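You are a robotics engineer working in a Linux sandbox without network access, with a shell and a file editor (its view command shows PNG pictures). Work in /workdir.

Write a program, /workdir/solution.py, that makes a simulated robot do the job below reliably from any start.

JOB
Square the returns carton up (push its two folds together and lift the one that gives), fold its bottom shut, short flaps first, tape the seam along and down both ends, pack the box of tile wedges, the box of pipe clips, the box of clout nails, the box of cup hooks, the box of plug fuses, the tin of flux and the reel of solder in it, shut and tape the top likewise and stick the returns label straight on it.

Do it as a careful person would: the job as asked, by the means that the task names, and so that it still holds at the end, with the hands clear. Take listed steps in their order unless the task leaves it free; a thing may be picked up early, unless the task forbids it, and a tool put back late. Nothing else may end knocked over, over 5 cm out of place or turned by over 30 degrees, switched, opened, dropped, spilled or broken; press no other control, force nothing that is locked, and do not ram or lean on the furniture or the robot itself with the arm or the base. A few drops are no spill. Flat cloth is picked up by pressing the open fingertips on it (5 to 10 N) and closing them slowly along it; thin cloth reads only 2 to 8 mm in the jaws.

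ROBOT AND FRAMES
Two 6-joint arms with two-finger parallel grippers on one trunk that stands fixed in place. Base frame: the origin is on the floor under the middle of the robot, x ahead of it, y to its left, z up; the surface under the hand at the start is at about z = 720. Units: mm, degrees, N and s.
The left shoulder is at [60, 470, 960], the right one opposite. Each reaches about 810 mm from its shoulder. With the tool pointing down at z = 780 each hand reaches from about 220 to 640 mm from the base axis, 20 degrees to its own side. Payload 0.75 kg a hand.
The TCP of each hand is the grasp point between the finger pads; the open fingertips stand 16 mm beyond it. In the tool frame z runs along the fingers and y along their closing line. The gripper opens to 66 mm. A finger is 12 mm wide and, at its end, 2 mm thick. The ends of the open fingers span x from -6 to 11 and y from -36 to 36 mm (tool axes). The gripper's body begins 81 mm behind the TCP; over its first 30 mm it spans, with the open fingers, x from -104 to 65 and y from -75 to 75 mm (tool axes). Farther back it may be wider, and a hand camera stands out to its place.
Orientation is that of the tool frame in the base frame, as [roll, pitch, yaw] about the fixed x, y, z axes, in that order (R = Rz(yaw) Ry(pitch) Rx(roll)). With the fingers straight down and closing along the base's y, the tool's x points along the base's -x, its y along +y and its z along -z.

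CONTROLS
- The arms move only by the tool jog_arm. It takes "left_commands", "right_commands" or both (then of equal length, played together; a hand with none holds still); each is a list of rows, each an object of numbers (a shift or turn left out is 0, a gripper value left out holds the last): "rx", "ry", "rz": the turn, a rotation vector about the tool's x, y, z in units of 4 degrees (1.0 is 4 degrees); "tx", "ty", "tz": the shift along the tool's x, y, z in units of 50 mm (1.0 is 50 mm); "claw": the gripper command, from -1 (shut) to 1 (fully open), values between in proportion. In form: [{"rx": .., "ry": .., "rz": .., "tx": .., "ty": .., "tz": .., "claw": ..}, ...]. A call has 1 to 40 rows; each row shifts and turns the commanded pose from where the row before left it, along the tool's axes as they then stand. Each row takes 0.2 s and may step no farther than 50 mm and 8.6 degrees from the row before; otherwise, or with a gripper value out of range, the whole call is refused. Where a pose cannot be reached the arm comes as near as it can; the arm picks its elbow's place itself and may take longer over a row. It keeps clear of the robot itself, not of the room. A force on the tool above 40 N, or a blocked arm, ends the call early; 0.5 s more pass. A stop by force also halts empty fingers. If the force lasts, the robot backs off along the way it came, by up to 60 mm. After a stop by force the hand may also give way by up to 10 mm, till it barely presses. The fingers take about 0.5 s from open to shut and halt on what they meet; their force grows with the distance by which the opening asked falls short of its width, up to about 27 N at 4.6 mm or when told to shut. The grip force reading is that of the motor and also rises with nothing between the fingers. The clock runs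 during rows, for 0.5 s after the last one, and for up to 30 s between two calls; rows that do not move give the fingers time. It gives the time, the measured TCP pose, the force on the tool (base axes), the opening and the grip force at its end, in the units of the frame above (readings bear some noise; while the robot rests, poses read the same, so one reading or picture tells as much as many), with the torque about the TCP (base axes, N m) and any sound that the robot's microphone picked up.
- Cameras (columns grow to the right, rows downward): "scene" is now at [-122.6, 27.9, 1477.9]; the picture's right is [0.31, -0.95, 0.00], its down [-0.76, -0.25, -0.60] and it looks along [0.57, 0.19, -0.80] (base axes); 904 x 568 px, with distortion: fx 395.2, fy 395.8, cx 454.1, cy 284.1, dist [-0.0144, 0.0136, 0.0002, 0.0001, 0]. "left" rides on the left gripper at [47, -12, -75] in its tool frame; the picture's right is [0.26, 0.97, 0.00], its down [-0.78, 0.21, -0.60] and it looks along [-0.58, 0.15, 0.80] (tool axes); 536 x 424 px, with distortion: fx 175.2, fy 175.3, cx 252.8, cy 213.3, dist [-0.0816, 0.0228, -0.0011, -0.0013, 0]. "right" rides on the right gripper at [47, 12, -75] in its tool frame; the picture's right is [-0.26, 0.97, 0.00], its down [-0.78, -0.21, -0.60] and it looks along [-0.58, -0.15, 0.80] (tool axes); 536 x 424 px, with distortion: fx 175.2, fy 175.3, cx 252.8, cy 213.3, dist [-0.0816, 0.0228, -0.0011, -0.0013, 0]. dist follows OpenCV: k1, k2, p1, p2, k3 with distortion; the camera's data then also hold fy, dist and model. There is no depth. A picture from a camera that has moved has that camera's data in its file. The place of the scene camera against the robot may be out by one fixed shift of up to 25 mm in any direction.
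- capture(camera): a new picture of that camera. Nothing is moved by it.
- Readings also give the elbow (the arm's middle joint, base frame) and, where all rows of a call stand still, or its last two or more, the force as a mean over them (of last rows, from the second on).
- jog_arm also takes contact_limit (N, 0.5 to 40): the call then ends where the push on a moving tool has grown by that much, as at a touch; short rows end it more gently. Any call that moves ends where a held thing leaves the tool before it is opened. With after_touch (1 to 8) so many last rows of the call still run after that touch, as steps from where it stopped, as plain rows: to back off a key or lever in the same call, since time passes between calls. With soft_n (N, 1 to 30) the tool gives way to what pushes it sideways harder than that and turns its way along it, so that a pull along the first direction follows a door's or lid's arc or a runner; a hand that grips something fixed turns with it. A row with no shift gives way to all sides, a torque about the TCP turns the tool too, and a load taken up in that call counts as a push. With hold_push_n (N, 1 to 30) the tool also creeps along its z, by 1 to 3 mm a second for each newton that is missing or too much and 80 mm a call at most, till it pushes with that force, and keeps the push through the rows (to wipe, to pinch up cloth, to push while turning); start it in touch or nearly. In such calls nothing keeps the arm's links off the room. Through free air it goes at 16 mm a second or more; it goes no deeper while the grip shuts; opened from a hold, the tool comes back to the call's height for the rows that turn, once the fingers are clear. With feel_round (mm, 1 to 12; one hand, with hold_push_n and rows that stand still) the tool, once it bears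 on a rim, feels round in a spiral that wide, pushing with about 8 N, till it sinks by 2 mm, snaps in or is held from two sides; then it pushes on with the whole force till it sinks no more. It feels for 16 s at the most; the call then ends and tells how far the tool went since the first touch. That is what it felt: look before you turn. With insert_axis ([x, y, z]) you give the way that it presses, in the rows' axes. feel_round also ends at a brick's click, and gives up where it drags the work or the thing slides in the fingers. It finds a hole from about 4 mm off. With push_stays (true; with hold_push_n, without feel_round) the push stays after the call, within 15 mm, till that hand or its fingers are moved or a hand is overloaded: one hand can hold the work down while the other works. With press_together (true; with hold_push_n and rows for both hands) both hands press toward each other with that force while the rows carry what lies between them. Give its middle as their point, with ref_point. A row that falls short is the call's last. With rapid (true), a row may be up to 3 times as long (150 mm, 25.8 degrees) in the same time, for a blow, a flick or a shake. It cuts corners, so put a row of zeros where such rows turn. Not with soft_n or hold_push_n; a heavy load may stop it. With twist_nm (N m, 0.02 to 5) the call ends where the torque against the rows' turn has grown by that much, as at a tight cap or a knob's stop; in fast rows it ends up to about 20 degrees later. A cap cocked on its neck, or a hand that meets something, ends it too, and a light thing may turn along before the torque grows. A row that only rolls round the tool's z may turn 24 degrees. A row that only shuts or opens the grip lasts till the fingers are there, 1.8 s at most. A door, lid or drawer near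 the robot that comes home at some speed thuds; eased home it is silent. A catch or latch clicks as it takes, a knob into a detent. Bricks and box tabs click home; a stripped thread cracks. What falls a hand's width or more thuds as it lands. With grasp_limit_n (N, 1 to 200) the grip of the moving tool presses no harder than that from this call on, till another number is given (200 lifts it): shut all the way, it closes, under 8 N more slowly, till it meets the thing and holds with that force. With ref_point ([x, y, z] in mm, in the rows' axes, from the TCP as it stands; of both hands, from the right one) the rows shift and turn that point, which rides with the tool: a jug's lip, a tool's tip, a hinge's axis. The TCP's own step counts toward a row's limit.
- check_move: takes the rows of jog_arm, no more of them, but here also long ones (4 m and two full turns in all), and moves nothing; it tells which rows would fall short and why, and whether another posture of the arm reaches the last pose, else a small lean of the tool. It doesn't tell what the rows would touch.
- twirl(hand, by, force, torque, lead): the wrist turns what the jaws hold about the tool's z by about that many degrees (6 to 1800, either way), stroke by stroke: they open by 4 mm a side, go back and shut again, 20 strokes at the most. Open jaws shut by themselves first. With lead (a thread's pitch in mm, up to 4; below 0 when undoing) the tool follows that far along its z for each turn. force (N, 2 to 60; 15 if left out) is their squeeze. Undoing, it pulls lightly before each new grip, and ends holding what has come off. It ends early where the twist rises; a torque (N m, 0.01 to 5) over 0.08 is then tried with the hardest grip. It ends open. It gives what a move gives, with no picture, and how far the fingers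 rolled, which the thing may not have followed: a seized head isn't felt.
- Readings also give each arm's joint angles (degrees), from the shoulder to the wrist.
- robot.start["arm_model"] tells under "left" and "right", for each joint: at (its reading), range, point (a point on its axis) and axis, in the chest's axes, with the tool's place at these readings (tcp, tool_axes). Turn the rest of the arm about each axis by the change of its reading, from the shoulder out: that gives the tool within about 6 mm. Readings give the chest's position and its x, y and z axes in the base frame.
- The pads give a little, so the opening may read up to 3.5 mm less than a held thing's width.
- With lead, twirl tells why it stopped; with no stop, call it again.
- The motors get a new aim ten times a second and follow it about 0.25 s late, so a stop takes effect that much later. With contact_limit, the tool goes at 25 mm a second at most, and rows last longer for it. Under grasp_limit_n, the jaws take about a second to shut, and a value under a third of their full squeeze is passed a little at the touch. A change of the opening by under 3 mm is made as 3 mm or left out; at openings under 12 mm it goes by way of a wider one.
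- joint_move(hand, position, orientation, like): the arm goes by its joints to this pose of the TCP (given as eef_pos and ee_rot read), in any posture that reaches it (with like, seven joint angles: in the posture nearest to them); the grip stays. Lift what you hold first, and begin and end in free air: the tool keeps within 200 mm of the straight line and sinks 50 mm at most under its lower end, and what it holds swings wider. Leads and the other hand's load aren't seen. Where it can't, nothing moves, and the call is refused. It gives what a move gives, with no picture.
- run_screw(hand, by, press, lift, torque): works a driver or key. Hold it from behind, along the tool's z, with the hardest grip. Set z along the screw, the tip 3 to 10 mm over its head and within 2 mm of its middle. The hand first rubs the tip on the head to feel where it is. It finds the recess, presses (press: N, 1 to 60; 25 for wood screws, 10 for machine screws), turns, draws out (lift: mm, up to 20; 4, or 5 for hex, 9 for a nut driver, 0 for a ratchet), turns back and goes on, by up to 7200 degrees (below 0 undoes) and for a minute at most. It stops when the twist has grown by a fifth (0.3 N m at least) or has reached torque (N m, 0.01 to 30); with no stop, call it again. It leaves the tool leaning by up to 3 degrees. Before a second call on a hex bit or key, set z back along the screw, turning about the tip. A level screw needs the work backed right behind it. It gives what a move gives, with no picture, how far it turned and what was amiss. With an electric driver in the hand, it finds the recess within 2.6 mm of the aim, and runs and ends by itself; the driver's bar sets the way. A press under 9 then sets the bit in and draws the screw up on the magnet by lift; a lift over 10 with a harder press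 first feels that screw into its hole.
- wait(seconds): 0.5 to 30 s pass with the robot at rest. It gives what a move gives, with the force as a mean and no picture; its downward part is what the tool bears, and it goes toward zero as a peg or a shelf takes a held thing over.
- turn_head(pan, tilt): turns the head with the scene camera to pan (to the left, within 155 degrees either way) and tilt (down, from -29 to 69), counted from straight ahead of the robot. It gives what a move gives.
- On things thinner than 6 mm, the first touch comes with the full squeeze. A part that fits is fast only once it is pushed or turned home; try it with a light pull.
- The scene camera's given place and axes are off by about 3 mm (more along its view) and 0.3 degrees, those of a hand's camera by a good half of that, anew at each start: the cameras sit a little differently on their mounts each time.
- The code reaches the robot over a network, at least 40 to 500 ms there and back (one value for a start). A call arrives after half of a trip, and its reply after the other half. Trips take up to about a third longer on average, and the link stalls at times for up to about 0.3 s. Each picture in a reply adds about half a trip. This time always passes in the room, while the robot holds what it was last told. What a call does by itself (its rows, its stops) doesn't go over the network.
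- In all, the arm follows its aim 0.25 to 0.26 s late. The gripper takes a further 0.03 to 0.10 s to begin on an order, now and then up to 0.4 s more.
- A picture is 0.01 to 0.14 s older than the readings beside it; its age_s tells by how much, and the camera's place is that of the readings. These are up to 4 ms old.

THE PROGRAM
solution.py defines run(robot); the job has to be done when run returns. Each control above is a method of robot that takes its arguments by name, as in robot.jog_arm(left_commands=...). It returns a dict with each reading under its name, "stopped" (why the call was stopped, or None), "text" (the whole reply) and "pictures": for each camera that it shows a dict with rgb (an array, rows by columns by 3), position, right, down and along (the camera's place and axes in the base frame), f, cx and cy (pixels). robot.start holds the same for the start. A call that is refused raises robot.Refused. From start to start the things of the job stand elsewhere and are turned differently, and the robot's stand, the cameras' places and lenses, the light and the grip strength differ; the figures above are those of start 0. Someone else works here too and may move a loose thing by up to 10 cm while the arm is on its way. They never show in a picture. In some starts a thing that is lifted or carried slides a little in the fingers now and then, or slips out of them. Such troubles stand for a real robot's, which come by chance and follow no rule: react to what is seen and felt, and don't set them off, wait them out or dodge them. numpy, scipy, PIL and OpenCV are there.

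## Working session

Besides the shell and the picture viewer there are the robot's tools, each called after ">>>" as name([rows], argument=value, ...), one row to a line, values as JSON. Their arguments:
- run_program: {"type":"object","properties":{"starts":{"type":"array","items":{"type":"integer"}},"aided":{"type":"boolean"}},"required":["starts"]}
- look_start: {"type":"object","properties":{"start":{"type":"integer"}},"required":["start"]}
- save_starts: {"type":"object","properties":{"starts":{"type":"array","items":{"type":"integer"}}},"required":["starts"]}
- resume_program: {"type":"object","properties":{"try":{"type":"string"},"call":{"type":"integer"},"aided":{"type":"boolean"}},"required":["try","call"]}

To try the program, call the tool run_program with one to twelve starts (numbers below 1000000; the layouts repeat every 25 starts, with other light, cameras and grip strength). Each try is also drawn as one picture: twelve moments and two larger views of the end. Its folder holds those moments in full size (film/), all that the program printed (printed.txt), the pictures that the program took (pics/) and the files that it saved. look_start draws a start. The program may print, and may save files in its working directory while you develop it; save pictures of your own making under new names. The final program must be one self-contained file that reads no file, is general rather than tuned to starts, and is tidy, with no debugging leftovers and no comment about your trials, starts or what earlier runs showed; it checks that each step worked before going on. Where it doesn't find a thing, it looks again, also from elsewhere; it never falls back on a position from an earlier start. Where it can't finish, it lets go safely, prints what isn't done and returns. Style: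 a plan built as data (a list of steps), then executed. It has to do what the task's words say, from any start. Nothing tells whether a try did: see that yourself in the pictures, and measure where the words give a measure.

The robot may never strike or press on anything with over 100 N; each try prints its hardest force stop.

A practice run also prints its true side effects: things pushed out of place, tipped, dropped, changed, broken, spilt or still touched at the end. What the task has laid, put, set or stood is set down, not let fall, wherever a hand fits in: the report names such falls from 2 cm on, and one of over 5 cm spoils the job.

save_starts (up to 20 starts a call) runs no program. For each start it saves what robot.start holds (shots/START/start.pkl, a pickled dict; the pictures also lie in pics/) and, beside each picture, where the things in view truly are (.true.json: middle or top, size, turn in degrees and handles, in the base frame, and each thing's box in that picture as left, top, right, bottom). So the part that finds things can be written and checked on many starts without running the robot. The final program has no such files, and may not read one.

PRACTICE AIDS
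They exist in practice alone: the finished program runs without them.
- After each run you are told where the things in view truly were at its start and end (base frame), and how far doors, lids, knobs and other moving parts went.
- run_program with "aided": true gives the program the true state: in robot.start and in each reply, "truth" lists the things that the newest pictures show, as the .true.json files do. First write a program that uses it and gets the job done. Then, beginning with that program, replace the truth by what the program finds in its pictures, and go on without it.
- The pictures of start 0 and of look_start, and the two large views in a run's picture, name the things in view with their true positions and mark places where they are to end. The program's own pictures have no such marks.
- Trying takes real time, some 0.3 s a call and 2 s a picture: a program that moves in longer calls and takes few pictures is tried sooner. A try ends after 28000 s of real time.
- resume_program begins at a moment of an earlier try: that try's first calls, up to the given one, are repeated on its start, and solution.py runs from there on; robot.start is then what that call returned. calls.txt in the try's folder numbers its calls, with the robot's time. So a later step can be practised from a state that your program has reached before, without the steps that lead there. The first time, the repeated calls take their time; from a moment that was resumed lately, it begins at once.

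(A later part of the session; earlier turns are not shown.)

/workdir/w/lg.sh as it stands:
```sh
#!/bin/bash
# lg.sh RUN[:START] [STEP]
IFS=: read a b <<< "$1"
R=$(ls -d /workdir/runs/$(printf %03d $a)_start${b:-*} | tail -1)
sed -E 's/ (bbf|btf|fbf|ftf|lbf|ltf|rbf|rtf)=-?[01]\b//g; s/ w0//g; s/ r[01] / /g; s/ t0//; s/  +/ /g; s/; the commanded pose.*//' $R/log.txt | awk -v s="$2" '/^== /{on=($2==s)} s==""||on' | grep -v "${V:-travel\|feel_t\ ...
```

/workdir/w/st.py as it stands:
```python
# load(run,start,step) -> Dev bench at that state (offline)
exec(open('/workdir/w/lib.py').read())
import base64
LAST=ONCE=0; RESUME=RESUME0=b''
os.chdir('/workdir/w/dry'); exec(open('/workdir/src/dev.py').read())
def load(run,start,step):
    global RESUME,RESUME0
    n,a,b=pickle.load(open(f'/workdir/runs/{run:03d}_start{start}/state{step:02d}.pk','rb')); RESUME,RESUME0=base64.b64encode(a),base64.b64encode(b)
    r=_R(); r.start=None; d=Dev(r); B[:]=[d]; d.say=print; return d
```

```bash
cd /workdir; cat src/b_motion.py src/d_space.py
```

```text
# ---------------------------------------------------------------- moving the arms

STIFFNESS = vec(75, 265, 227, 80, 150, 12)
# How far each joint rests from its aim: by its load, by friction and by friction under load; and the doubt in that.
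LAG = np.array([[0, 0.08, 0.04, 0.3, 0.15, 0], [0.12, 0.2, 0.1, 0.25, 0.2, 0.2], [0, 0.07, 0.09, 0, 0, 0]]).T
LAG_DOUBT = np.array([[0.01, 0.08, 0.06, 0.6, 0.5, 0.01], [0.08] * 6, [0.01, 0.03, 0.03, 0.01, 0.01, 0.01]]).T
OPEN, SHUT = 66.0, 0.0
NO_PUSH = np.zeros(3)
Way = namedtuple('Way', 'pose opening push', defaults=(None, NO_PUSH))
Knot = namedtuple('Knot', 'q opening push', defaults=(None, NO_PUSH))
Load = namedtuple('Load', 'balls weight centre point up')
NO_LOAD = Load(np.zeros((0, 4)), 0.0, np.zeros(3), TIP * Z, None)


def gravity_torques(side, q):
    k = links(side, q)
    fore = unit(k.wrist - k.elbow)
    masses = [(0.8, (SHOULDER[side] + k.elbow) / 2, 2), (0.45, k.elbow + 120 * fore, 3),
              (0.35, k.wrist - 40 * fore, 4), (0.8, k.wrist + 85 * k.tool.R[:, 2], 6)]
    origins = [SHOULDER[side], SHOULDER[side], k.elbow, k.wrist, k.wrist, k.wrist]
    out = np.zeros(6)
    for mass, at, joints in masses:
        for i in range(joints):
            arm, axis = at - origins[i], k.axes[i]
            out[i] += 9.81e-3 * mass * (arm[0] * axis[1] - arm[1] * axis[0])
    return out


def lag_terms(side, q, drag):
    weight = gravity_torques(side, q)
    return np.column_stack([weight, -drag, -drag * np.abs(weight)])


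def across(orders):
    """Joint aims of the arms (row, arm, joint), changed so that a wrist passes its straight posture in one pure step.

    Returns all but the first, each with the number of the row that it stems from."""
    orders[..., 4] = np.copysign(np.maximum(np.abs(orders[..., 4]), 2), orders[..., 4])
    out, stems = [], []
    for i, (a, b) in enumerate(zip(orders, orders[1:])):
        passing = a[:, 4] * b[:, 4] < 0
        for end in (a, b) if passing.any() else ():
            out.append((a + b) / 2)
            out[-1][passing, 4] = np.copysign(2, end[passing, 4])
        out.append(b)
        stems += [i] * (len(out) - len(stems))
    return list(zip(out, stems))


class Arm:
    """One arm: turns true tool poses into commands and readings into true poses."""

    def __init__(self, side):
        self.side = side
        self.zero, self.base, self.mount = np.zeros(6), np.zeros(3), np.zeros(6)
        self.sent = self.order = self.aim = self.q = None
        self.lag, self.rests, self.exact = LAG.copy(), [], False
        self.load, self.borne, self.held, self.trail = NO_LOAD, 0.0, None, []
        self.drag, self.push, self.opening = np.zeros(6), np.zeros(3), OPEN

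    def read(self, reply):
        side = self.side
        self.q = np.delete(reply[side + '_joint angles'], 2)
        self.raw = Pose(vec(*reply[side + '_eef_pos']), from_euler(reply[side + '_ee_rot']))
        self.force = vec(*reply[side + '_contact_force'])
        self.width, self.squeeze = reply[side + '_gripper_width'], reply[side + '_grasp_force']

    def restart(self):
        """Takes the measured pose for the commanded one, as the robot does after a stop."""
        self.sent, self.order, self.aim, self.exact = self.raw, self.q, self.q, False
        self.drag, self.push = np.zeros(6), np.zeros(3)

    def fall_short(self, before, after, text):
        """Works out what stays commanded when a row between two joint aims ends as a reply's text tells."""
        short = re.search(r'short by ([\d.]+)', text)
        length = norm(links(self.side, before).tool.p - links(self.side, after).tool.p) + 1e-6
        self.order = after + min(float(short.group(1)) / length if short else 0, 1) * (before - after)
        if short and abs(self.q[4]) < 5:
            self.order += (self.q[3] - self.order[3]) * vec(0, 0, 0, 1, 0, -1)
        self.sent = links(self.side, self.order).tool

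    def true_pose(self, q):
        return links(self.side, q + self.zero).tool.shifted(self.base)

    @property
    def pose(self):
        return self.true_pose(self.q)

    @property
    def goal(self):
        return self.true_pose(self.aim)

    @property
    def abandoned(self):
        """Whether the robot has dropped the commanded pose unannounced: the arm stands far off it with no force."""
        return abs(self.q[0] - self.order[0]) > 5 and norm(self.force) < 6

    def options(self, pose):
        return postures(self.side, pose.shifted(-self.base)) - self.zero

    def solve(self, pose, near):
        q = min(self.options(pose), key=lambda a: np.abs(a - near).sum())
        if margin(q) < 1:
            raise OutOfReach(f'the {self.side} hand cannot reach {pose.p.round()}')
        return q

    def learn(self):
        """Refits the joints' lag to where the arm has come to rest in free air."""
        if self.borne or abs(self.q[4]) < 12 or self.q[2] < 35 or np.abs(self.q - self.order).max() > 4:
            return
        self.rests.append((lag_terms(self.side, self.q, self.drag), self.q - self.order))
        terms, errors = map(np.array, zip(*self.rests))
        for i in range(6):
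            prior = (0.3 / LAG_DOUBT[i]) ** 2
            self.lag[i] = np.linalg.solve(terms[:, i].T @ terms[:, i] + np.diag(prior),
                                          terms[:, i].T @ errors[:, i] + prior * LAG[i])

    def head_for(self, knot):
        """The joint aims that make the soft joints stand at a knot while the tool bears its load and pushes."""
        self.drag = np.clip(self.drag + (knot.q - self.aim) / 0.4, -1, 1)
        self.aim, self.push = knot.q, knot.push
        self.borne += np.clip(self.load.weight - self.borne, -1.5, 1.5)
        R, lift = links(self.side, self.aim).tool.R, self.borne * Z
        torque = np.cross(R @ self.load.point, self.push) + np.cross(R @ self.load.centre, lift)
        give = np.degrees(jacobian(self.side, self.aim).T @ np.append(self.push + lift, torque) / 1000 / STIFFNESS)
        order = self.aim + give - (self.lag * lag_terms(self.side, self.aim, self.drag)).sum(1)
        order[2] = max(order[2], UPPER_BEND + 6)
        return np.clip(order, LIMITS[:, 0] + 0.5, LIMITS[:, 1] - 0.5)

    def row(self, order, opening):
        """The row for jog_arm that leads on to the given joint aims."""
        delta = self.sent.inverse() @ links(self.side, order).tool
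        turn = to_rotvec(delta.R)
        part = min(1, 49.5 / (norm(delta.p) + 1e-9), 8.55 / (norm(turn) + 1e-9))
        shift, turn = part * delta.p, part * turn
        self.sent, self.order = self.sent @ Pose(shift, from_rotvec(turn)), order
        row = dict(zip(('tx', 'ty', 'tz', 'rx', 'ry', 'rz'), [*(shift / 50).tolist(), *(turn / 4).tolist()]))
        if opening is not None:
            row['claw'], self.opening = claw(opening), opening
        return row


def slack(knots):
    """Knots that leave the jaws as they are and do not push."""
    return [Knot(knot.q) for knot in knots]


def moved(side, knots, shift):
    """Knots with the tool shifted a little."""
    def move(q):
        slopes = jacobian(side, q) * np.repeat((1, 200), 3)[:, None]
        return q + np.degrees(np.linalg.solve(slopes.T @ slopes + 100 * np.eye(6), shift @ slopes[:3]))

    return [knot._replace(q=move(knot.q)) for knot in knots]


def shortfalls(reply):
    """What a reply tells of rows that were out of reach, by hand."""
    return {key.split()[0]: text for key, text in reply.items() if 'out of reach' in key}


def claw(opening):
    return float(2 * opening / OPEN - 1)


class Rig:
    """The robot with both arms."""

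    def __init__(self, robot):
        self.robot = robot
        self.arms = {side: Arm(side) for side in SIDES}
        self.left, self.right = self.arms['left'], self.arms['right']
        self.head_shift, self.head_mount, self.whites, self.heard = np.zeros(3), np.zeros(6), {}, ''
        for arm in self.arms.values():
            arm.read(robot.start)
            arm.restart()

    def call(self, control, **arguments):
        reply = getattr(self.robot, control)(**arguments)
        if 'left_eef_pos' in reply:
            for arm in self.arms.values():
                arm.read(reply)
                arm.exact &= arm.side not in shortfalls(reply)
        self.heard += reply.get('heard') or ''
        if reply.get('stopped') or not shortfalls(reply) and any(arm.abandoned for arm in self.arms.values()):
            for arm in self.arms.values():
                arm.restart()
            raise Trouble(reply.get('stopped') or 'an arm was blocked after its last row')
        return reply

    def move(self, step=30, turn=6, **ways):
        """Takes one or both hands straight to a pose or Way each."""
        ways = {side: way if isinstance(way, Way) else Way(way) for side, way in ways.items()}
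        count = max(max(norm(way.pose.p - self.arms[side].goal.p) / 25, way.pose.angle_to(self.arms[side].goal) / 8, 1)
                    for side, way in ways.items())
        knots = {}
        for side, way in ways.items():
            arm = self.arms[side]
            knots[side] = [Knot(arm.aim)]
            for f in np.linspace(0, 1, math.ceil(count) + 1)[1:]:
                q = arm.solve(arm.goal.toward(way.pose, f), knots[side][-1].q)
                knots[side].append(Knot(q, way.opening, arm.push + f * (way.push - arm.push)))
        self.follow(step, turn, **{side: run[1:] for side, run in knots.items()})

    def follow(self, step=30, turn=6, **knots):
        """Takes one or both arms through Knots, side by side, at most step mm and turn degrees in a row."""
        rows = {side: [] for side in knots}
        last = {side: Knot(self.arms[side].aim, None, self.arms[side].push) for side in knots}
        for pair in zip(*knots.values()):
            target = dict(zip(knots, pair))
            count = max(self.rows_needed(side, last[side], knot, step, turn) for side, knot in target.items())
            for side, (q, opening, push) in target.items():
                rows[side] += [Knot(last[side].q + f * (q - last[side].q), opening,
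                                    last[side].push + f * (push - last[side].push)) for f in np.arange(1, count + 1) / count]
            last = target
        self.play(rows)

    @staticmethod
    def rows_needed(side, a, b, step, turn):
        poses = [links(side, q).tool for q in np.linspace(a.q, b.q, 5)]
        pace = max(max(norm(u.p - v.p) / step, u.angle_to(v) / turn) for u, v in zip(poses, poses[1:]))
        return math.ceil(max(4 * pace, np.abs(b.q - a.q).max() / 8, norm(b.push - a.push) / 5, 1) - 0.05)

    def play(self, knots, tries=3):
        """Sends one row for each knot. An arm that sticks at its straight wrist is bent through it from where it is."""
        arms = [self.arms[side] for side in knots]
        for arm in arms:
            arm.trail += [knot.q for knot in knots[arm.side]]
        orders = [[arm.order] + [arm.head_for(knot) for knot in knots[arm.side]] for arm in arms]
        rows = across(np.array(orders).swapaxes(0, 1))
        while rows:
            passed = [[arm.order for arm in arms]] + [order for order, _ in rows[:40]]
            reply = self.call('jog_arm', **{arm.side + '_commands': [arm.row(order[i], knots[arm.side][stem].opening)
                                                                    for order, stem in rows[:40]] for i, arm in enumerate(arms)})
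            short = shortfalls(reply)
            if not short:
                rows = rows[40:]
                continue
            number, tries = min(int(re.search(r'\d+', text).group()) for text in short.values()), tries - 1
            for arm, before, after in zip(arms, passed[number - 1], passed[number]):
                arm.fall_short(before, after, short.get(arm.side, ''))
            if not tries or any(abs(self.arms[side].q[4]) > 5 for side in short):
                for arm in arms:
                    arm.aim, arm.push = arm.q, NO_PUSH
                raise Trouble('an arm fell short at ' + ' and '.join(short.values()))
            through = np.array([arm.order for arm in arms])
            through[:, 4] = passed[number][:, 4]
            rows = [(through, rows[number - 1][1])] + rows[number - 1:]

    def pin(self, side):
        """Tells the robot an arm's present aim outright, so that it is known exactly again."""
        arm = self.arms[side]
        pose = links(side, arm.order).tool
        self.call('joint_move', hand=side, position=pose.p.tolist(), orientation=to_euler(pose.R),
                  like=np.insert(arm.order, 2, 0).tolist())
        arm.sent, arm.exact = pose, True

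    def grip(self, **openings):
        """Sets the jaws' openings while the hands stay as they are."""
        self.call('jog_arm', **{side + '_commands': [{'claw': claw(opening)}] for side, opening in openings.items()})
        for side, opening in openings.items():
            self.arms[side].opening = opening



# ---------------------------------------------------------------- keeping clear

Block = namedtuple('Block', 'pose half')


def block(pose, low, high):
    """The box between two corners that are given in a pose's axes."""
    low, high = vec(*low), vec(*high)
    return Block(Pose(pose @ ((low + high) / 2), pose.R), np.abs(high - low) / 2)


def balls_on(low, high, radius=5, gap=13):
    """Balls (x, y, z, radius) that line the faces of a box."""
    ticks = [np.linspace(a + radius, b - radius, max(2, math.ceil((b - a - 2 * radius) / gap) + 1))
             for a, b in zip(low, high)]
    return np.array([[*p, radius] for p in itertools.product(*ticks) if any(c in (t[0], t[-1]) for c, t in zip(p, ticks))])


def finger_balls():
    balls = []
    for z in (14.5, 10, 4, -3, -11, -20, -30, -42, -55, -68):
        back = min(TIP - z, 61)
        inner, outer, wide = 0.087 * back, 2 + 0.41 * back, np.interp(back, (0, 61), (8.5, 30))
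        radius = min((outer - inner) / 2, 6)
        across = np.linspace(radius - wide, wide - radius, math.ceil(2 * (wide - radius) / (4 + radius)) + 1)
        balls += [[x + 2.5, y, z, radius] for x in across for y in {round(inner + radius, 1), round(outer - radius, 1)}]
    return np.array(balls)


FINGER = finger_balls()
PALM = np.vstack([balls_on((-30, -75, -104), (25, 75, -79), 7, 16), balls_on((-104, -25, -140), (-30, 25, -92), 8, 18),
                  balls_on((30, -28, -98), (65, 28, -72), 7, 16), [[0, 0, z, 36] for z in (-130, -160, -200)]])
TOP, SLAB = block(WORLD, (100, -1000, 0), (1200, 1000, TABLE)), block(WORLD, (-300, -700, 770), (175, 700, 830))
FURNITURE = [TOP, SLAB]


LIMB_RADII = vec(36, 36, 36, 36, 36, 38, 45, 52, 40, 30, 30, 30)
Balls = namedtuple('Balls', 'centres radii')


def arm_balls(side, tool, q, opening, load):
    """Balls that cover an arm, or a stack of them: first the fingers and what they hold, then the hand and links."""
    finger = FINGER + (0, opening / 2, 0, 0)
    hand = np.vstack([finger, finger * (1, -1, 1, 1), load.balls, PALM])
    yaw, lean = np.radians(-SIGN[side] * q[..., 0]), np.radians(q[..., 1] + UPPER_BEND)
    upper = UPPER * np.array([np.cos(yaw) * np.sin(lean), np.sin(yaw) * np.sin(lean), np.cos(lean)]).T[..., None, :]
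    elbow, wrist, f = SHOULDER[side] + upper, tool.ahead(-HAND).p[..., None, :], np.linspace(0, 1, 8)[:, None]
    centres = [tool.p[..., None, :] + hand[:, :3] @ tool.R.swapaxes(-1, -2), wrist + f * (elbow - wrist),
               elbow - f[1:5] * upper]
    return Balls(np.concatenate(centres, -2).astype(np.float32), np.append(hand[:, 3], LIMB_RADII).astype(np.float32))


def gap_to_blocks(balls, blocks):
    gap = np.full(balls.centres.shape[:-2], 100.0)
    points = balls.centres.reshape(-1, 3)
    low, high = points.min(0) - 80, points.max(0) + 80
    for pose, half in blocks:
        extent = np.abs(pose.R) @ half
        if np.all(pose.p + extent > low) and np.all(pose.p - extent < high):
            beyond = np.abs(np.float32(pose.R.T) @ points.T - np.float32(pose.p @ pose.R)[:, None]) - np.float32(half)[:, None]
            apart = np.sqrt((np.maximum(beyond, 0) ** 2).sum(0)) + np.minimum(beyond.max(0), 0)
            gap = np.minimum(gap, (apart.reshape(balls.centres.shape[:-1]) - balls.radii).min(-1))
    return gap


def screens(box, eye, points):
    """Whether a block lies between an eye and each of some points."""
    start = box.pose.local(eye)
    ray = box.pose.local(points) - start + 1e-9
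    enter, leave = np.sort([(side * box.half - start) / ray for side in (-1, 1)], 0)
    return np.maximum(enter.max(-1), 0) < np.minimum(leave.min(-1), 1)


def joined(*rooms):
    return Balls(*map(np.concatenate, zip(*rooms)))


def coarse(balls):
    """An arm's balls with only every third one of the hand."""
    some = np.r_[0:len(balls.radii) - 15:3, -15:0]
    return Balls(balls.centres[..., some, :], balls.radii[some])


def gap_between(balls, others):
    centres, radii = coarse(balls)
    apart = (distance.cdist(centres.reshape(-1, 3), others.centres) - others.radii).min(1)
    return (apart.reshape(centres.shape[:-1]) - radii).min(-1)


def other(side):
    return SIDES[1 - SIDES.index(side)]


def route(side, start, goal, room):
    """Joint angles to pass on a way from start to goal. room(q) tells the arm's clearance."""
    ends = min(room(start), 25) - 1, min(room(goal), 25) - 1

    def length(a, b):
        return norm((a - b) * (6, 5, 4, 2, 2, 1))

    def clear(a, b):
        fractions = np.linspace(0, 1, 2 + int(length(a, b) / 14))
        path = (a + f * (b - a) for f in sorted(fractions, key=lambda v: (v * 7.3) % 1))
        return all(room(q) >= min(25, ends[0] + length(q, start) / 8, ends[1] + length(q, goal) / 8) for q in path)

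    if clear(start, goal):
        return [goal]
    random = np.random.default_rng(0)
    f = random.uniform(-0.1, 1.1, (900, 1)) + random.normal(0, 0.2, (900, 6))
    vias = start + f * (goal - start) + random.normal((0, -12, -8, 0, 0, 0), (20, 18, 18, 15, 25, 10), (900, 6))
    vias = sorted((q for q in vias if margin(q) > 6 and q[2] > 25), key=lambda q: length(start, q) + length(q, goal))
    out, back = [], []
    for via in vias:
        if room(via) < 30 or links(side, via).tool.p[0] < 120:
            continue
        reached, leads_on = clear(start, via), clear(via, goal)
        if reached and leads_on:
            return [via, goal]
        for pair in [(via, b) for b in back[:6]] * reached + [(a, via) for a in out[:6]] * leads_on:
            if clear(*pair):
                return [*pair, goal]
        out += [via] * reached
        back += [via] * leads_on
    raise OutOfReach(f'the {side} hand finds no free way')


def strain(q):
    """How near joint angles come to their limits, to a straight elbow and to a straight wrist."""
    spare, elbow = margin(q), np.nan_to_num(q[..., 2]) - UPPER_BEND
    cost = np.maximum(0, 1 - spare / 12) + 2 * np.maximum(0, 1 - elbow / 40) ** 2
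    cost += 0.5 * np.maximum(0, 1 - np.abs(np.nan_to_num(q[..., 4])) / 15)
    return np.where((spare < 2.5) | (elbow < 14), np.inf, cost)


Station = namedtuple('Station', 'poses opening push avoid touch cost', defaults=(NO_PUSH, (), (), 0.0))
Path = namedtuple('Path', 'side knots picks cost room')


def picked(stations, picks):
    return [s._replace(poses=Pose(s.poses.p[picks], s.poses.R[picks]), cost=0.0) for s in stations]


class Pilot(Rig):
    """The robot, with a sense of the room that its arms need."""

    def balls(self, side, q=None, opening=None, load=None):
        arm = self.arms[side]
        q = arm.aim if q is None else q
        return arm_balls(side, arm.true_pose(q), q, arm.opening if opening is None else opening, load or arm.load)

    def swept(self, side, knots=(Knot(None),), load=None):
        """The room that an arm takes as it stands, or at all of some knots."""
        return joined(*(coarse(self.balls(side, knot.q, knot.opening, load)) for knot in knots))

    def room_at(self, side, station, picks, q, load, partner):
        balls = arm_balls(side, Pose(station.poses.p[picks], station.poses.R[picks]), q, station.opening, load)
        body = Balls(balls.centres[:, -len(PALM) - len(LIMB_RADII):], balls.radii[-len(PALM) - len(LIMB_RADII):])
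        shunned = Block(SLAB.pose.shifted(-1.5 * station.push), SLAB.half + 6)
        gaps = [gap_to_blocks(balls, [*station.avoid, SLAB, shunned]), gap_to_blocks(body, [*station.touch, TOP])]
        return np.min(gaps if partner is None else [*gaps, gap_between(balls, partner) - 15], 0)

    def costs(self, side, stations, want, turn, stay, load, partners):
        """Dynamic programming over the stations' poses and both wrist postures."""
        arm, total, before, trail = self.arms[side], None, None, []
        for station, partner in zip(stations, partners):
            count = len(station.poses.p)
            q, axes = arm.options(station.poses).reshape(-1, 6), np.tile(station.poses.R.reshape(-1, 9), (2, 1))
            own = (strain(q).reshape(2, -1) + station.cost).ravel()
            live = np.flatnonzero(own < np.inf)
            if total is None:
                apart = np.abs(q[live] - arm.aim)
                reach, came = 0.02 * apart.sum(1) + np.where(stay & (apart.max(1) > 40), np.inf, 0), live
            else:
                was, was_q, was_axes = before
                barred = distance.cdist(q[live], was_q, 'chebyshev') > 40
                if turn is None:
                    barred |= live[:, None] % count != was % count
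                else:
                    barred |= axes[live] @ was_axes.T < 1 + 2 * cos_sin(turn)[0]
                step = np.where(barred, np.inf, total + 0.04 * distance.cdist(q[live], was_q))
                reach, came = step.min(1), step.argmin(1)
            keep = reach < np.inf
            if not keep.any():
                raise OutOfReach(f'the {side} hand cannot reach {station.poses.p[0].round()}')
            live, reach, came = live[keep], reach[keep], came[keep]
            picks, back = np.unique(live % count, return_inverse=True)
            room = self.room_at(side, station, picks, q[picks], load, partner)[back]
            keep = room > 0
            if not keep.any():
                raise OutOfReach(f'the {side} hand finds no room at {station.poses.p[0].round()}')
            live, room = live[keep], room[keep]
            total = reach[keep] + own[live] + 4 * np.maximum(0, 1 - room / want) ** 2
            before = live, q[live], axes[live]
            trail.append((live % count, q[live], came[keep], room))
        return total, trail

    def plan(self, side, stations, want=12, turn=None, stay=False, load=None, beside=None):
        """The best path that takes one pose from each station.

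        The whole arm keeps clear of a station's blocks to avoid, and all but the fingers and their load of those to
        touch, if it can by want mm. From station to station the tool turns by turn degrees at most; without turn it
        takes the same pick at all of them. With stay the path begins near the present joint angles. The other arm
        takes the room that beside lists, station by station (None for none), or else stands as it does."""
        partners = beside or [self.swept(other(side))]
        partners = partners + partners[-1:] * len(stations)
        total, trail = self.costs(side, stations, want, turn, stay, load or self.arms[side].load, partners)
        at, knots, picks, room = total.argmin(), [], [], math.inf
        for station, (pick, q, came, gap) in zip(stations[::-1], trail[::-1]):
            knots.insert(0, Knot(q[at], station.opening, station.push))
            picks.insert(0, pick[at])
            room, at = min(room, gap[at]), came[at]
        return Path(side, knots, picks, total.min() / len(stations), room)

    def rate(self, side, stations, want=12, beside=None):
        """For each pick, the cost of the path that takes it at all stations; infinite where there is none."""
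        rates = np.full(len(stations[0].poses.p), np.inf)
        try:
            total, trail = self.costs(side, stations, want, None, False, NO_LOAD, [beside] * len(stations))
        except OutOfReach:
            return rates
        np.minimum.at(rates, trail[-1][0], total / len(stations))
        return rates

    def plan_both(self, left, right, **how):
        """Paths that both hands pass side by side, station by station."""
        stations = {'left': left, 'right': right}
        for side in SIDES:
            first = self.plan(side, stations[side], beside=[None], **how)
            taken = [self.swept(side, [knot]) for knot in first.knots]
            try:
                second = self.plan(other(side), stations[other(side)], beside=taken, **how)
            except OutOfReach:
                if side == SIDES[-1]:
                    raise
                continue
            return sorted((first, second), key=lambda path: path.side)

    def travel(self, side, goal, blocks):
        """Takes an arm through free air to the given joint angles."""
        arm, partner = self.arms[side], self.swept(other(side))
        if np.abs(goal - arm.aim).max() < 0.1:
            return

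        def room(q):
            balls = self.balls(side, q)
            if arm.load.up is not None and (arm.true_pose(q).R @ arm.load.up)[2] < -0.25:
                return -1
            return min(gap_to_blocks(balls, [*blocks, *FURNITURE]), gap_between(balls, partner) - 15)

        step, turn = (25, 4) if arm.load.weight else (40, 7)
        self.follow(step, turn, **{side: [Knot(q) for q in route(side, arm.aim, goal, room)]})
        arm.trail = [goal]
        arm.learn()

    def approach(self, path, blocks):
        """Brings a hand to the beginning of its path."""
        side, (q, opening, _) = path.side, path.knots[0]
        self.travel(side, q, blocks)
        if opening != self.arms[side].opening:
            self.grip(**{side: opening})

    def tread(self, paths, first, end, step, turn=6):
        """Takes hands along a part of their paths, side by side."""
        self.follow(step, turn, **{path.side: path.knots[first:end] for path in paths})

    def retreat(self, *paths):
        """Takes hands back along their paths without pushing."""
        self.follow(14, **{path.side: slack(path.knots[::-1]) for path in paths})
```

```bash
cd /workdir; cat src/h_bench.py src/e_carton.py
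```

```text
# ---------------------------------------------------------------- the things on the table

class Thing:
    """A thing on the table: its looks, the boxes that it fills, the hand on its side and where to search for it."""

    def __init__(self, name, parts, boxes, side, area, yaws):
        self.name, self.parts, self.boxes, self.side, self.area, self.yaws = name, parts, boxes, side, area, yaws
        self.middle = np.concatenate([part.points for part in parts]).mean(0)
        self.pose = self.near = None

    def lose(self):
        """Forgets the pose, but not the whereabouts."""
        if self.pose:
            self.pose, self.near = None, self.pose.p

    def blocks(self, pose=None):
        return [block(pose or self.pose, low, high) for low, high in self.boxes]


class Ware(Thing):
    """One of the things to pack. Its pose lies under its middle, with x along its length.

    Its reach is how far from the shoulder an arm can still lift it."""

    def __init__(self, name, size, looks, paint, reach=750):
        self.size, self.round, self.reach = vec(*size), looks is not box_parts, reach
        self.slot, self.shifted = None, False
        half = self.size / 2 * (0.9 if self.round else 1)
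        super().__init__(name, looks(size, paint), [((-half[0], -half[1], 0), (half[0], half[1], size[2]))], 'left',
                         ((170, -340), (780, 520)), range(0, 180, 15))
        self.grip, self.opening = max(size[2] - 20, 9), min(size[1] + 16, OPEN)


WARES = [('box of tile wedges', (75, 50, 36), box_parts, 'yellow'), ('box of pipe clips', (75, 48, 34), box_parts, 'blue'),
         ('box of clout nails', (70, 45, 32), box_parts, 'orange', 635), ('box of cup hooks', (70, 45, 28), box_parts, 'green'),
         ('box of plug fuses', (60, 40, 22), box_parts, 'purple'), ('tin of flux', (52, 52, 34), tin_parts, 'red'),
         ('reel of solder', (52, 52, 28), reel_parts, 'sooty')]
REST = vec(0, -20, 112, 0, 88, 0)
HAND_CAMERA = vec(47, 0, -75)
ALL_OVER = ((250, 300), (250, 120), (520, 300), (540, 60), (540, -160), (280, -300))
LEAFLET_LEAN = 30
TRUNK = block(WORLD, (-300, -560, 830), (150, 560, 960))


class Bench(Pilot):
    """The robot and what it has seen on its table."""

    def __init__(self, robot):
        super().__init__(robot)
        self.wares = [Ware(*row) for row in WARES]
        self.gun = Thing('tape gun', GUN_PARTS, [((-60, -12, 0), (80, 12, 45)), ((76, -30, 0), (188, 80, 56)),
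                                                 ((180, -48, 0), (249, 10, 56))],
                         'right', ((140, -700), (640, -160)), range(-48, 49, 6))
        self.label = Thing('returns label', LABEL_PARTS, [((-26, -60, 0), (84, 60, 76)), ((-57, -40, 60), (-26, 40, 76))],
                           'right', ((400, -620), (820, -60)), range(-54, 55, 6))
        self.carton = self.reserved = self.gun_home = self.label_grip = None
        self.low, self.high = vec(175, -900), vec(700, 900)
        self.unexplored = [block(WORLD, (175, -900, TABLE), (900, 900, 815)), block(WORLD, (690, -600, TABLE), (900, 600, 1020))]
        self.leaflet, self.chance = [], np.random.default_rng(0)

    def loose(self, but=None):
        """The wares that lie on the table."""
        return [ware for ware in self.wares if ware.pose and ware.slot is None and ware is not but]

    def fixtures(self, but=None):
        known = [thing for thing in (self.gun, self.label) if thing.pose and thing is not but]
        return self.unexplored + self.leaflet + [box for thing in known for box in thing.blocks()]

    def things(self, but=None):
        return self.fixtures(but) + [box for ware in self.loose(but) for box in ware.blocks()]

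    def obstacles(self, but=None):
        return self.things(but) + ([self.carton.hull()] if self.carton else [])

    def reach_for(self, *paths):
        for path in paths:
            self.approach(path, self.obstacles())

    def rest(self, *sides):
        for side in sides or SIDES:
            arm = self.arms[side]
            self.travel(side, REST, self.obstacles())
            if not arm.load.weight and (not arm.exact or norm(arm.pose.p - arm.goal.p) > 12):
                self.pin(side)

    def capture(self, camera):
        return View(self, camera, self.call('capture', camera=camera)['pictures'][camera])

    def look(self):
        """A picture of the table with the arms out of the way."""
        self.rest()
        return self.capture('scene')

    def peek(self, side, point, toward=None, along=np.zeros(3)):
        """A picture of a point from a hand camera near it: if need be from a given side, and rather along an axis."""
        poses, costs = [], []
        for bearing, slope in family(range(0, 360, 30), (35, 55, 80)):
            back = rot_z(bearing) @ rot_y(-slope) @ X
            hidden = screens(self.carton.hull(), point + 230 * back, point + 25 * back)
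            if back @ toward > 0.45 if toward is not None else not hidden:
                turns = [frame(-back, x=X + 0.01) @ rot_z(roll) @ rot_y(45) for roll in range(0, 360, 30)]
                poses += [Pose(point + 230 * back - R @ HAND_CAMERA, R) for R in turns]
                costs += [-10 * min(abs(back @ along), 0.55)] * len(turns)
        if not poses:
            raise OutOfReach(f'the carton hides {point.round()}')
        station = Station(stack(poses), OPEN, NO_PUSH, self.obstacles() + [TOP, TRUNK], (), np.array(costs))
        self.reach_for(self.plan(side, [station], want=30))
        return self.capture(side)

    def look_at(self, *spots, axes=None):
        """Pictures of spots on the table, each from the nearer hand that can get there.

        They are taken roughly along the x of some axes, or else from a new side each time."""
        views = []
        for x, y, *_ in spots:
            along = rot_z(self.chance.uniform(0, 360)) @ X if axes is None else axes @ rot_z(self.chance.uniform(-25, 25)) @ X
            for side in SIDES if y > 0 else SIDES[::-1]:
                with suppress(OutOfReach):
                    views.append(self.peek(side, vec(x, y, TABLE + 20), along=along))
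                    self.rest(side)
                    break
        return views

    def sight(self, thing, views, pose=None, slack=6, size=110):
        """How a thing suits the best of some pictures, near a pose or else near where it was last seen."""
        pose = pose or thing.pose
        neighbours = [ware.blocks()[0] for ware in self.loose(thing) if norm(ware.pose.p - pose.p) < 130]
        views = [view.behind(self.carton.hull(), *neighbours) for view in views]
        return fit(lambda: thing.parts, best_views(views, pose @ thing.middle, 4), pose, slack=slack, size=size, leash=30)

    def leads(self, thing, views, near):
        """How a thing suits some pictures at the spots where it may lie, the best first; only near a place, if one is given.

        The first picture is the scene camera's. It is also searched alone, since less is hidden in it."""
        area = thing.area if near is None else (near[:2] - 135, near[:2] + 135)
        views, taken, fits = [view.behind(self.carton.hull()) for view in views], self.obstacles()[len(self.unexplored):], []
        for some in [views[:1], views][:len(views)]:
            poses = [pose for pose in search(thing.parts, some, *area, thing.yaws, 20)
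                     if gap_to_blocks(Balls((pose @ thing.middle)[None], np.zeros(1)), taken) > 12]
            fits += [self.sight(thing, views, pose, slack=12, size=70) for pose in poses[:8]
                     if all(norm(pose.p - f.pose.p) > 8 for f in fits)]
        return sorted((f for f in fits if f.seen > 0.25 and f.merit > 0.4), key=lambda f: (not sure(f), -f.merit - f.proof))

    def find(self, thing, views):
        """Finds a thing in some pictures, or else in further ones: of its whereabouts and at last of the whole table.

        A lead that leaves a doubt, or that only one picture shows, is looked at from close by."""
        thing.lose()
        views, near = list(views), thing.near
        for spots, around in [((), near), *[((near,), near)] * (near is not None), (ALL_OVER, None)]:
            views += self.look_at(*spots)
            for lead in self.leads(thing, views, around)[:2]:
                close = [] if sure(lead) and len(views) > 1 else self.look_at(lead.pose @ thing.middle, axes=lead.pose.R)
                views += close
                for seen in (self.sight(thing, some, lead.pose) for some in (views, close) if some):
                    if sure(seen):
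                        thing.pose = seen.pose
                        return
        raise Trouble(f'the {thing.name} is nowhere to be seen')

    def review(self, *things):
        """Looks whether the carton and some things, or else all unpacked wares, are still where they were."""
        view = self.look()
        self.follow_carton(view)
        things = things or [ware for ware in self.wares if ware.slot is None]
        for thing in things:
            seen = thing.pose and self.sight(thing, [view])
            if seen and seen.seen > 0.6 and seen.quality < POOR:
                thing.lose()
            elif seen and seen.seen > 0.6 and norm(seen.pose.p - thing.pose.p) > 6:
                thing.pose = seen.pose
        for thing in things:
            if not thing.pose:
                self.find(thing, [view])
        return view

    def confirm(self, thing, view):
        """The pose at which a picture from close by shows a thing. It has to be about the known one."""
        seen = self.sight(thing, [view], size=150)
        if seen.quality < POOR or norm(seen.pose.p - thing.pose.p) > 25:
            thing.lose()
            raise Trouble(f'the {thing.name} is not where it was')
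        return seen.pose

    def sight_carton(self, view, pose=None, shape=()):
        """How the carton suits a picture. Where a shape tells the long flaps' folds, they are fitted too."""
        carton = self.carton
        if isinstance(carton, Tube):
            return fit(tube_parts, [view], pose or carton.pose, (carton.angle,), size=260)
        return fit(lambda *folds: carton_parts(carton.top, {**carton.folds, **dict(zip(LONG, folds))}), [view],
                   pose or carton.pose, shape, size=260)

    def follow_carton(self, view):
        """Updates the carton from a picture; it may have been shifted."""
        carton = self.carton
        seen = self.sight_carton(view)
        if seen.quality < 0.72 or norm(seen.pose.p - carton.pose.p) > 20:
            tries = [self.sight_carton(view, carton.pose @ slid(*shift, 0)) for shift in family((-60, 60), (-60, 60))]
            seen = max([seen, *tries], key=lambda f: f.weight)
        if seen.quality < 0.6:
            raise Trouble('the carton does not look as it should')
        carton.pose = seen.pose
        if isinstance(carton, Tube):
            carton.angle = max(abs(seen.shape[0]), 2)


# ---------------------------------------------------------------- getting ready

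SURVEY = np.array([[25, -10, 145, 70, 45, 15], [-5, -15, 150, 100, 30, -110], [55, 25, 120, 75, -65, -45],
                   [30, -10, 130, 160, 35, 40], [35, 40, 55, 165, -85, 150], [20, 0, 100, 50, 55, 140],
                   [70, 10, 125, -80, 80, 120], [65, 10, 130, -80, 40, 0], [70, 20, 115, -60, 95, -40],
                   [40, 15, 60, -5, 95, 10], [10, 45, 70, 85, 90, -30], [5, -5, 110, -50, 35, -60]], float)


def survey(bench):
    """Calibrates arms and cameras on pictures from many postures, and finds every thing in them."""
    bench.call('turn_head', pan=-5, tilt=52)
    views = [bench.look()]
    for side in SIDES:
        for q in SURVEY:
            bench.travel(side, q, bench.obstacles())
            views.append(bench.capture(side))
        bench.rest(side)
    matches = find_matches(views)
    if calibrate(bench, views, matches) < 500:
        raise Trouble('the pictures have too little in common')
    for camera in ('scene', *SIDES):
        bench.whites[camera] = table_colour([view for view in views if view.camera == camera])
    views[0] = bench.look()
    bench.carton = Tube(search(tube_parts(2), views[:1], (220, -240), (560, 160), range(-40, 41, 5), 1)[0], 2)
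    bench.follow_carton(views[0])
    for thing in (bench.label, bench.gun, *bench.wares):
        bench.find(thing, views)
        if thing is bench.label:
            note_leaflet(bench, triangulated(views, matches))
    level(bench, views)
    take_stock(bench)


def note_leaflet(bench, spots):
    """The leaflet leans at the back, left of the label. Spots on its face tell where."""
    x, _, z = spots[np.all(np.abs(spots - (800, 100, 880)) < (240, 200, 100), axis=1)].T
    if len(x) < 30:
        raise Trouble('the back of the table does not show')
    foot = np.median(x - (z - TABLE) * math.tan(math.radians(LEAFLET_LEAN)))
    face = Pose(vec(foot - 10, 0, TABLE), rot_y(LEAFLET_LEAN))
    bench.leaflet, bench.high = [block(face, (0, bench.label.pose.p[1] + 90, 0), (200, 600, 330))], vec(foot - 15, 900)


def take_stock(bench):
    """Notes the gun's place, and how far the things show the table to reach."""
    bench.unexplored, bench.gun_home = [], bench.gun.pose
    spread = np.concatenate([corners(box) for box in bench.obstacles()[len(bench.leaflet):]])[:, :2]
    bench.low, bench.high[1] = spread.min(0), spread[:, 1].max()


def level(bench, views):
    """Corrects the heights of arms and cameras, so that the wares are seen to stand on the table."""
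    close = [view for view in views if view.camera == 'left']
    lift = np.median([fit(lambda up, parts=ware.parts: [part._replace(points=part.points + up * Z) for part in parts],
                          best_views(close, ware.pose @ ware.middle, 7), ware.pose, (0,), slack=6, size=110).shape[0]
                      for ware in bench.wares])
    for shift in (bench.left.base, bench.right.base, bench.head_shift):
        shift[2] -= np.clip(lift, -8, 8)
    for view in views:
        view.place()
    for thing in (bench.label, bench.gun, *bench.wares):
        thing.pose = bench.sight(thing, [view for view in views if view.camera != other(thing.side)], slack=4).pose


def check_survey(bench):
    bench.review(bench.label, bench.gun, *bench.wares)


def work_sites(bench):
    """Where the carton stands to have its bottom shut, to be packed and to have its top shut."""
    x = bench.low[0] + 125
    packing = on_table(max(x, 345), np.interp(x, (345, 420), (-25, 20)), np.interp(x, (345, 420), (160, 150)))
    return on_table(max(x, 389), -62, 163), packing, on_table(max(x, 412), -55, 152)


# ---------------------------------------------------------------- the carton

HALF_LENGTH, HALF_WIDTH, BOARD, FLAP = 122.0, 87.0, 4.0, 86.0
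BOTTOM_UP, UPRIGHT = 189.0, 105.0
NEAR, FAR, LEFT, RIGHT = 0, 180, -90, 90
SHORT, LONG = (NEAR, FAR), (LEFT, RIGHT)
HALF_TUBE = 137.0


class Tube:
    """The carton lying open-ended on a long wall. Its pose lies under that wall's middle, with x away from the robot.

    The short walls rise by an angle from the right: 0 is flat and 90 square."""

    def __init__(self, pose, angle):
        self.pose, self.angle = pose, angle

    def hull(self):
        c, s = cos_sin(self.angle)
        return block(self.pose, (-HALF_TUBE, -122 - 170 * max(c, 0), 0), (HALF_TUBE, 122 - 170 * min(c, 0), 10 + 168 * s))


class Carton:
    """The standing carton. Its pose lies on the table under its middle, with x along the seam and toward the robot.

    An upper flap is named by the heading of its wall in those axes. Its fold is 0 upright and 90 shut."""

    def __init__(self, pose, top):
        self.pose, self.top = pose, top
        self.folds = dict.fromkeys(SHORT + LONG, 0.0)

    def hinge(self, flap):
        """Axes in the middle of a flap's crease: x outward, z up."""
        out, height = (HALF_LENGTH, self.top - 6) if flap in SHORT else (HALF_WIDTH, self.top - 2)
        return self.pose @ Pose(rot_z(flap) @ vec(out, 0, height), rot_z(flap))

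    def flap(self, flap, fold):
        """Axes of a folded flap: x out of its outer face, z from the crease to its edge."""
        return self.hinge(flap) @ turned(rot_y(-fold))

    def flap_block(self, flap, fold=None):
        half = HALF_WIDTH - 4 if flap in SHORT else HALF_LENGTH - 1
        return block(self.flap(flap, self.folds[flap] if fold is None else fold), (-2, -half, 0), (2, half, FLAP))

    def walls(self):
        return [block(self.hinge(flap), (-2, -half, -self.top), (2, half, 0))
                for flaps, half in ((SHORT, HALF_WIDTH), (LONG, HALF_LENGTH)) for flap in flaps]

    def blocks(self, but=()):
        return self.walls() + [self.flap_block(flap) for flap in self.folds if flap not in but]

    def body(self, above=0):
        return block(self.pose, (-HALF_LENGTH - 2, -HALF_WIDTH - 2, 0), (HALF_LENGTH + 2, HALF_WIDTH + 2, self.top + above))

    def hull(self):
        return self.body(max(FLAP * max(cos_sin(fold)[0], 0) for fold in self.folds.values()))
```

```bash
cd /workdir; cat w/t91.py; python3 w/t91.py 111 191; V=zzz W=200 w/lg.sh 111:191 7 | head -40
```

```text
exec(open('/workdir/w/st.py').read())
b=load(int(sys.argv[1]),int(sys.argv[2]),7)
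b.review=lambda *a:None; b.reach_for=lambda *p:None
def tread(paths,*a):
    print([ (p.side,round(p.cost,2),round(p.room)) for p in paths])
    for ks in zip(*[p.knots for p in paths]):
        o=[]
        for p,k in zip(paths,ks):
            B_=b.balls(p.side,k.q,k.opening); P=b.arms[p.side].true_pose(k.q)
            o.append(f"{I_(P.p)} z{I_(P.R[:,2]*10)} q{I_(k.q)} top{gap_to_blocks(B_,[TOP]):.0f} th{gap_to_blocks(B_,b.things()):.0f}")
        print(' | '.join(o))
b.tread=tread
turn_over(b)
[('left', np.float64(0.89), 15), ('right', np.float64(0.78), 17)]
461,60,830 z-3,-9,-3 q28,56,72,75,73,-124 top100 th69 | 370,-202,833 z3,8,-5 q22,22,137,-58,-46,-161 top72 th100
453,36,830 z-3,-9,-3 q31,56,70,76,71,-122 top100 th88 | 378,-178,833 z3,8,-5 q25,24,133,-56,-44,-159 top72 th100
450,26,830 z-3,-9,-3 q32,57,70,76,70,-122 top100 th96 | 381,-169,833 z3,8,-5 q27,24,132,-55,-43,-158 top72 th100
450,27,868 z-3,-9,-2 q31,56,70,85,76,-124 top100 th100 | 381,-170,870 z3,9,-3 q24,22,134,-52,-53,-161 top100 th100
450,27,905 z-3,-9,0 q31,55,71,93,82,-126 top100 th100 | 381,-171,908 z3,9,-2 q23,21,136,-50,-63,-163 top100 th100
450,27,935 z-3,-9,0 q31,52,72,92,82,-123 top100 th100 | 381,-171,935 z3,9,0 q22,22,136,-47,-74,-165 top100 th100
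452,34,935 z-3,-9,0 q30,52,71,91,84,-108 top100 th100 | 379,-163,935 z3,9,0 q25,22,136,-44,-73,-151 top100 th100
454,41,935 z-4,-9,0 q29,52,71,90,85,-92 top100 th100 | 378,-154,935 z4,9,0 q27,22,136,-41,-72,-137 top100 th100
456,49,935 z-4,-9,0 q28,53,70,89,86,-77 top100 th100 | 377,-146,935 z4,9,0 q29,22,136,-38,-71,-123 top100 th100
457,56,935 z-4,-9,0 q27,53,69,88,88,-62 top100 th100 | 376,-138,935 z4,9,0 q31,22,136,-35,-70,-109 top100 th100
459,62,935 z-4,-9,0 q27,53,69,87,89,-46 top100 th100 | 375,-130,935 z4,9,0 q33,23,135,-32,-69,-94 top100 th100
461,69,935 z-4,-9,0 q26,53,68,87,91,-31 top100 th100 | 374,-121,935 z4,9,0 q35,23,135,-29,-68,-80 top100 th100
463,76,935 z-4,-9,0 q25,54,67,86,92,-15 top100 th100 | 373,-113,935 z4,9,0 q37,23,134,-26,-68,-66 top100 th100
465,83,935 z-4,-9,0 q24,54,66,85,93,0 top100 th100 | 371,-105,935 z4,9,0 q39,23,134,-23,-67,-52 top100 th100
467,90,935 z-5,-9,0 q24,55,66,84,95,15 top100 th100 | 370,-97,935 z5,9,0 q41,24,133,-20,-66,-38 top100 th100
468,97,935 z-5,-9,0 q23,55,65,83,96,31 top100 th100 | 369,-88,935 z5,9,0 q43,24,132,-17,-65,-24 top100 th100
470,104,935 z-5,-9,0 q22,56,64,83,98,46 top100 th100 | 368,-80,935 z5,9,0 q44,24,131,-14,-64,-10 top100 th100
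472,111,935 z-5,-9,0 q22,56,63,82,99,62 top100 th100 | 367,-71,935 z5,9,0 q46,25,130,-11,-63,4 top100 th100
472,110,897 z-5,-9,-2 q22,56,63,73,94,60 top100 th58 | 367,-71,894 z5,9,0 q46,33,129,-11,-70,2 top100 th100
471,110,859 z-5,-8,-3 q23,56,64,65,87,60 top100 th41 | 367,-71,854 z5,9,0 q46,41,127,-10,-76,1 top69 th100
471,109,827 z-4,-8,-5 q25,56,64,57,81,61 top66 th32 | 367,-71,819 z5,9,0 q46,48,124,-10,-80,0 top34 th100
471,109,810 z-4,-8,-5 q25,58,64,58,80,60 top49 th15 | 367,-71,802 z5,9,0 q46,51,122,-10,-81,0 top17 th100
476,117,810 z-4,-8,-5 q24,58,63,57,81,59 top49 th15 | 362,-80,802 z5,9,0 q46,51,124,-10,-83,-1 top17 th100
488,139,810 z-4,-8,-5 q21,59,62,56,83,59 top49 th16 | 350,-102,802 z5,9,0 q45,51,129,-12,-88,-2 top17 th100
== 7 turn the carton over n=237 t=751 cpu=72
238 travel R 317,-474,1050 e 0,1,-1 F 2,-1,2 w66
 [239s] C 442,10,856 y160 t90 bbf=90 bw=91 lbf=90
 carton 415,-72,161 -> 415,-72,161 q0.88
240 travel L 461,58,831 e 1,-1,0 F -4,2,2
241 grip L 462,58,830 e 1,-2,0 F -4,2,2 w66
242 travel R 370,-204,827 e 1,-1,-1 F 2,0,0 w66
 TROUBLE stopped in row 5 (right hand): the force on the tool passed its limit at 40 N (the readings are from after the stop)
245 turn_over L 481,117,828 e 0,0,0 F 0,0,0 w66 R 374,-64,829 e 0,0,0 F 0,0,0 w66
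!! turn the carton over: stopped in row 5 (right hand): the force on the tool passed its limit at 40 N (the readings are from after the stop)
248 back_out R 373,-200,832 e 4,3,4 F 2,1,-4 w66
249 travel R 314,-478,1052 e -3,-3,1 r2 F 0,1,-3 w66
253 back_out L 459,50,851 e -2,-9,21 r2 F 4,-4,0 w66
254 travel L 309,466,1054 e -4,1,3 r2 F 4,0,1 w66
 [256s] C 457,203,773 y-26 t90 ftf=42 lw=89
 carton 415,-72,161 -> 422,125,155 q0.85
 carton 415,-72,161 -> 421,125,154 q0.72
 carton 415,-72,161 -> 1167,-568,-115 q0.50
 carton 415,-72,161 -> 420,125,154 q0.61
 carton 415,-72,161 -> 0,-117,118 q0.50
257 travel L 481,249,830 e 0,0,0 F -4,1,2 w66
258 travel R 358,-4,821 e -1,-2,-4 F 0,0,2 w66
261 turn_over L 486,131,815 e -3,-8,5 F -4,0,6 w66 R 351,-98,810 e 0,1,-2 F 3,3,-4 w66
262 travel L 314,466,1052 e 1,0,1 F 3,0,1 w66
263 travel R 318,-474,1051 e 1,1,0 F 0,0,-2 w66
 [264s] fbf=90 ftf=68 lbf=90 lw=89
 carton 419,20,150 -> 472,183,173 q0.89
 carton 419,20,150 -> 479,206,157 q0.73
 carton 419,20,150 -> 473,185,172 q0.94
 carton 419,20,150 -> 472,180,173 q0.56
 carton 419,20,150 -> 313,216,163 q0.54
!! turn the carton over: the carton does not stand where it should
 [265s] fbf=90 ftf=68 lbf=90 lw=89
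 carton 472,183,173 -> 472,181,174 q0.57
 carton 472,183,173 -> 458,120,160 q0.43
 carton 472,183,173 -> 471,180,174 q0.57
 carton 472,183,173 -> 343,245,133 q0.27
 carton 472,183,173 -> 409,153,-176 q0.31
!! turn the carton over: the carton does not look as it should
 [266s] fbf=90 ftf=68 lbf=90 lw=89
```

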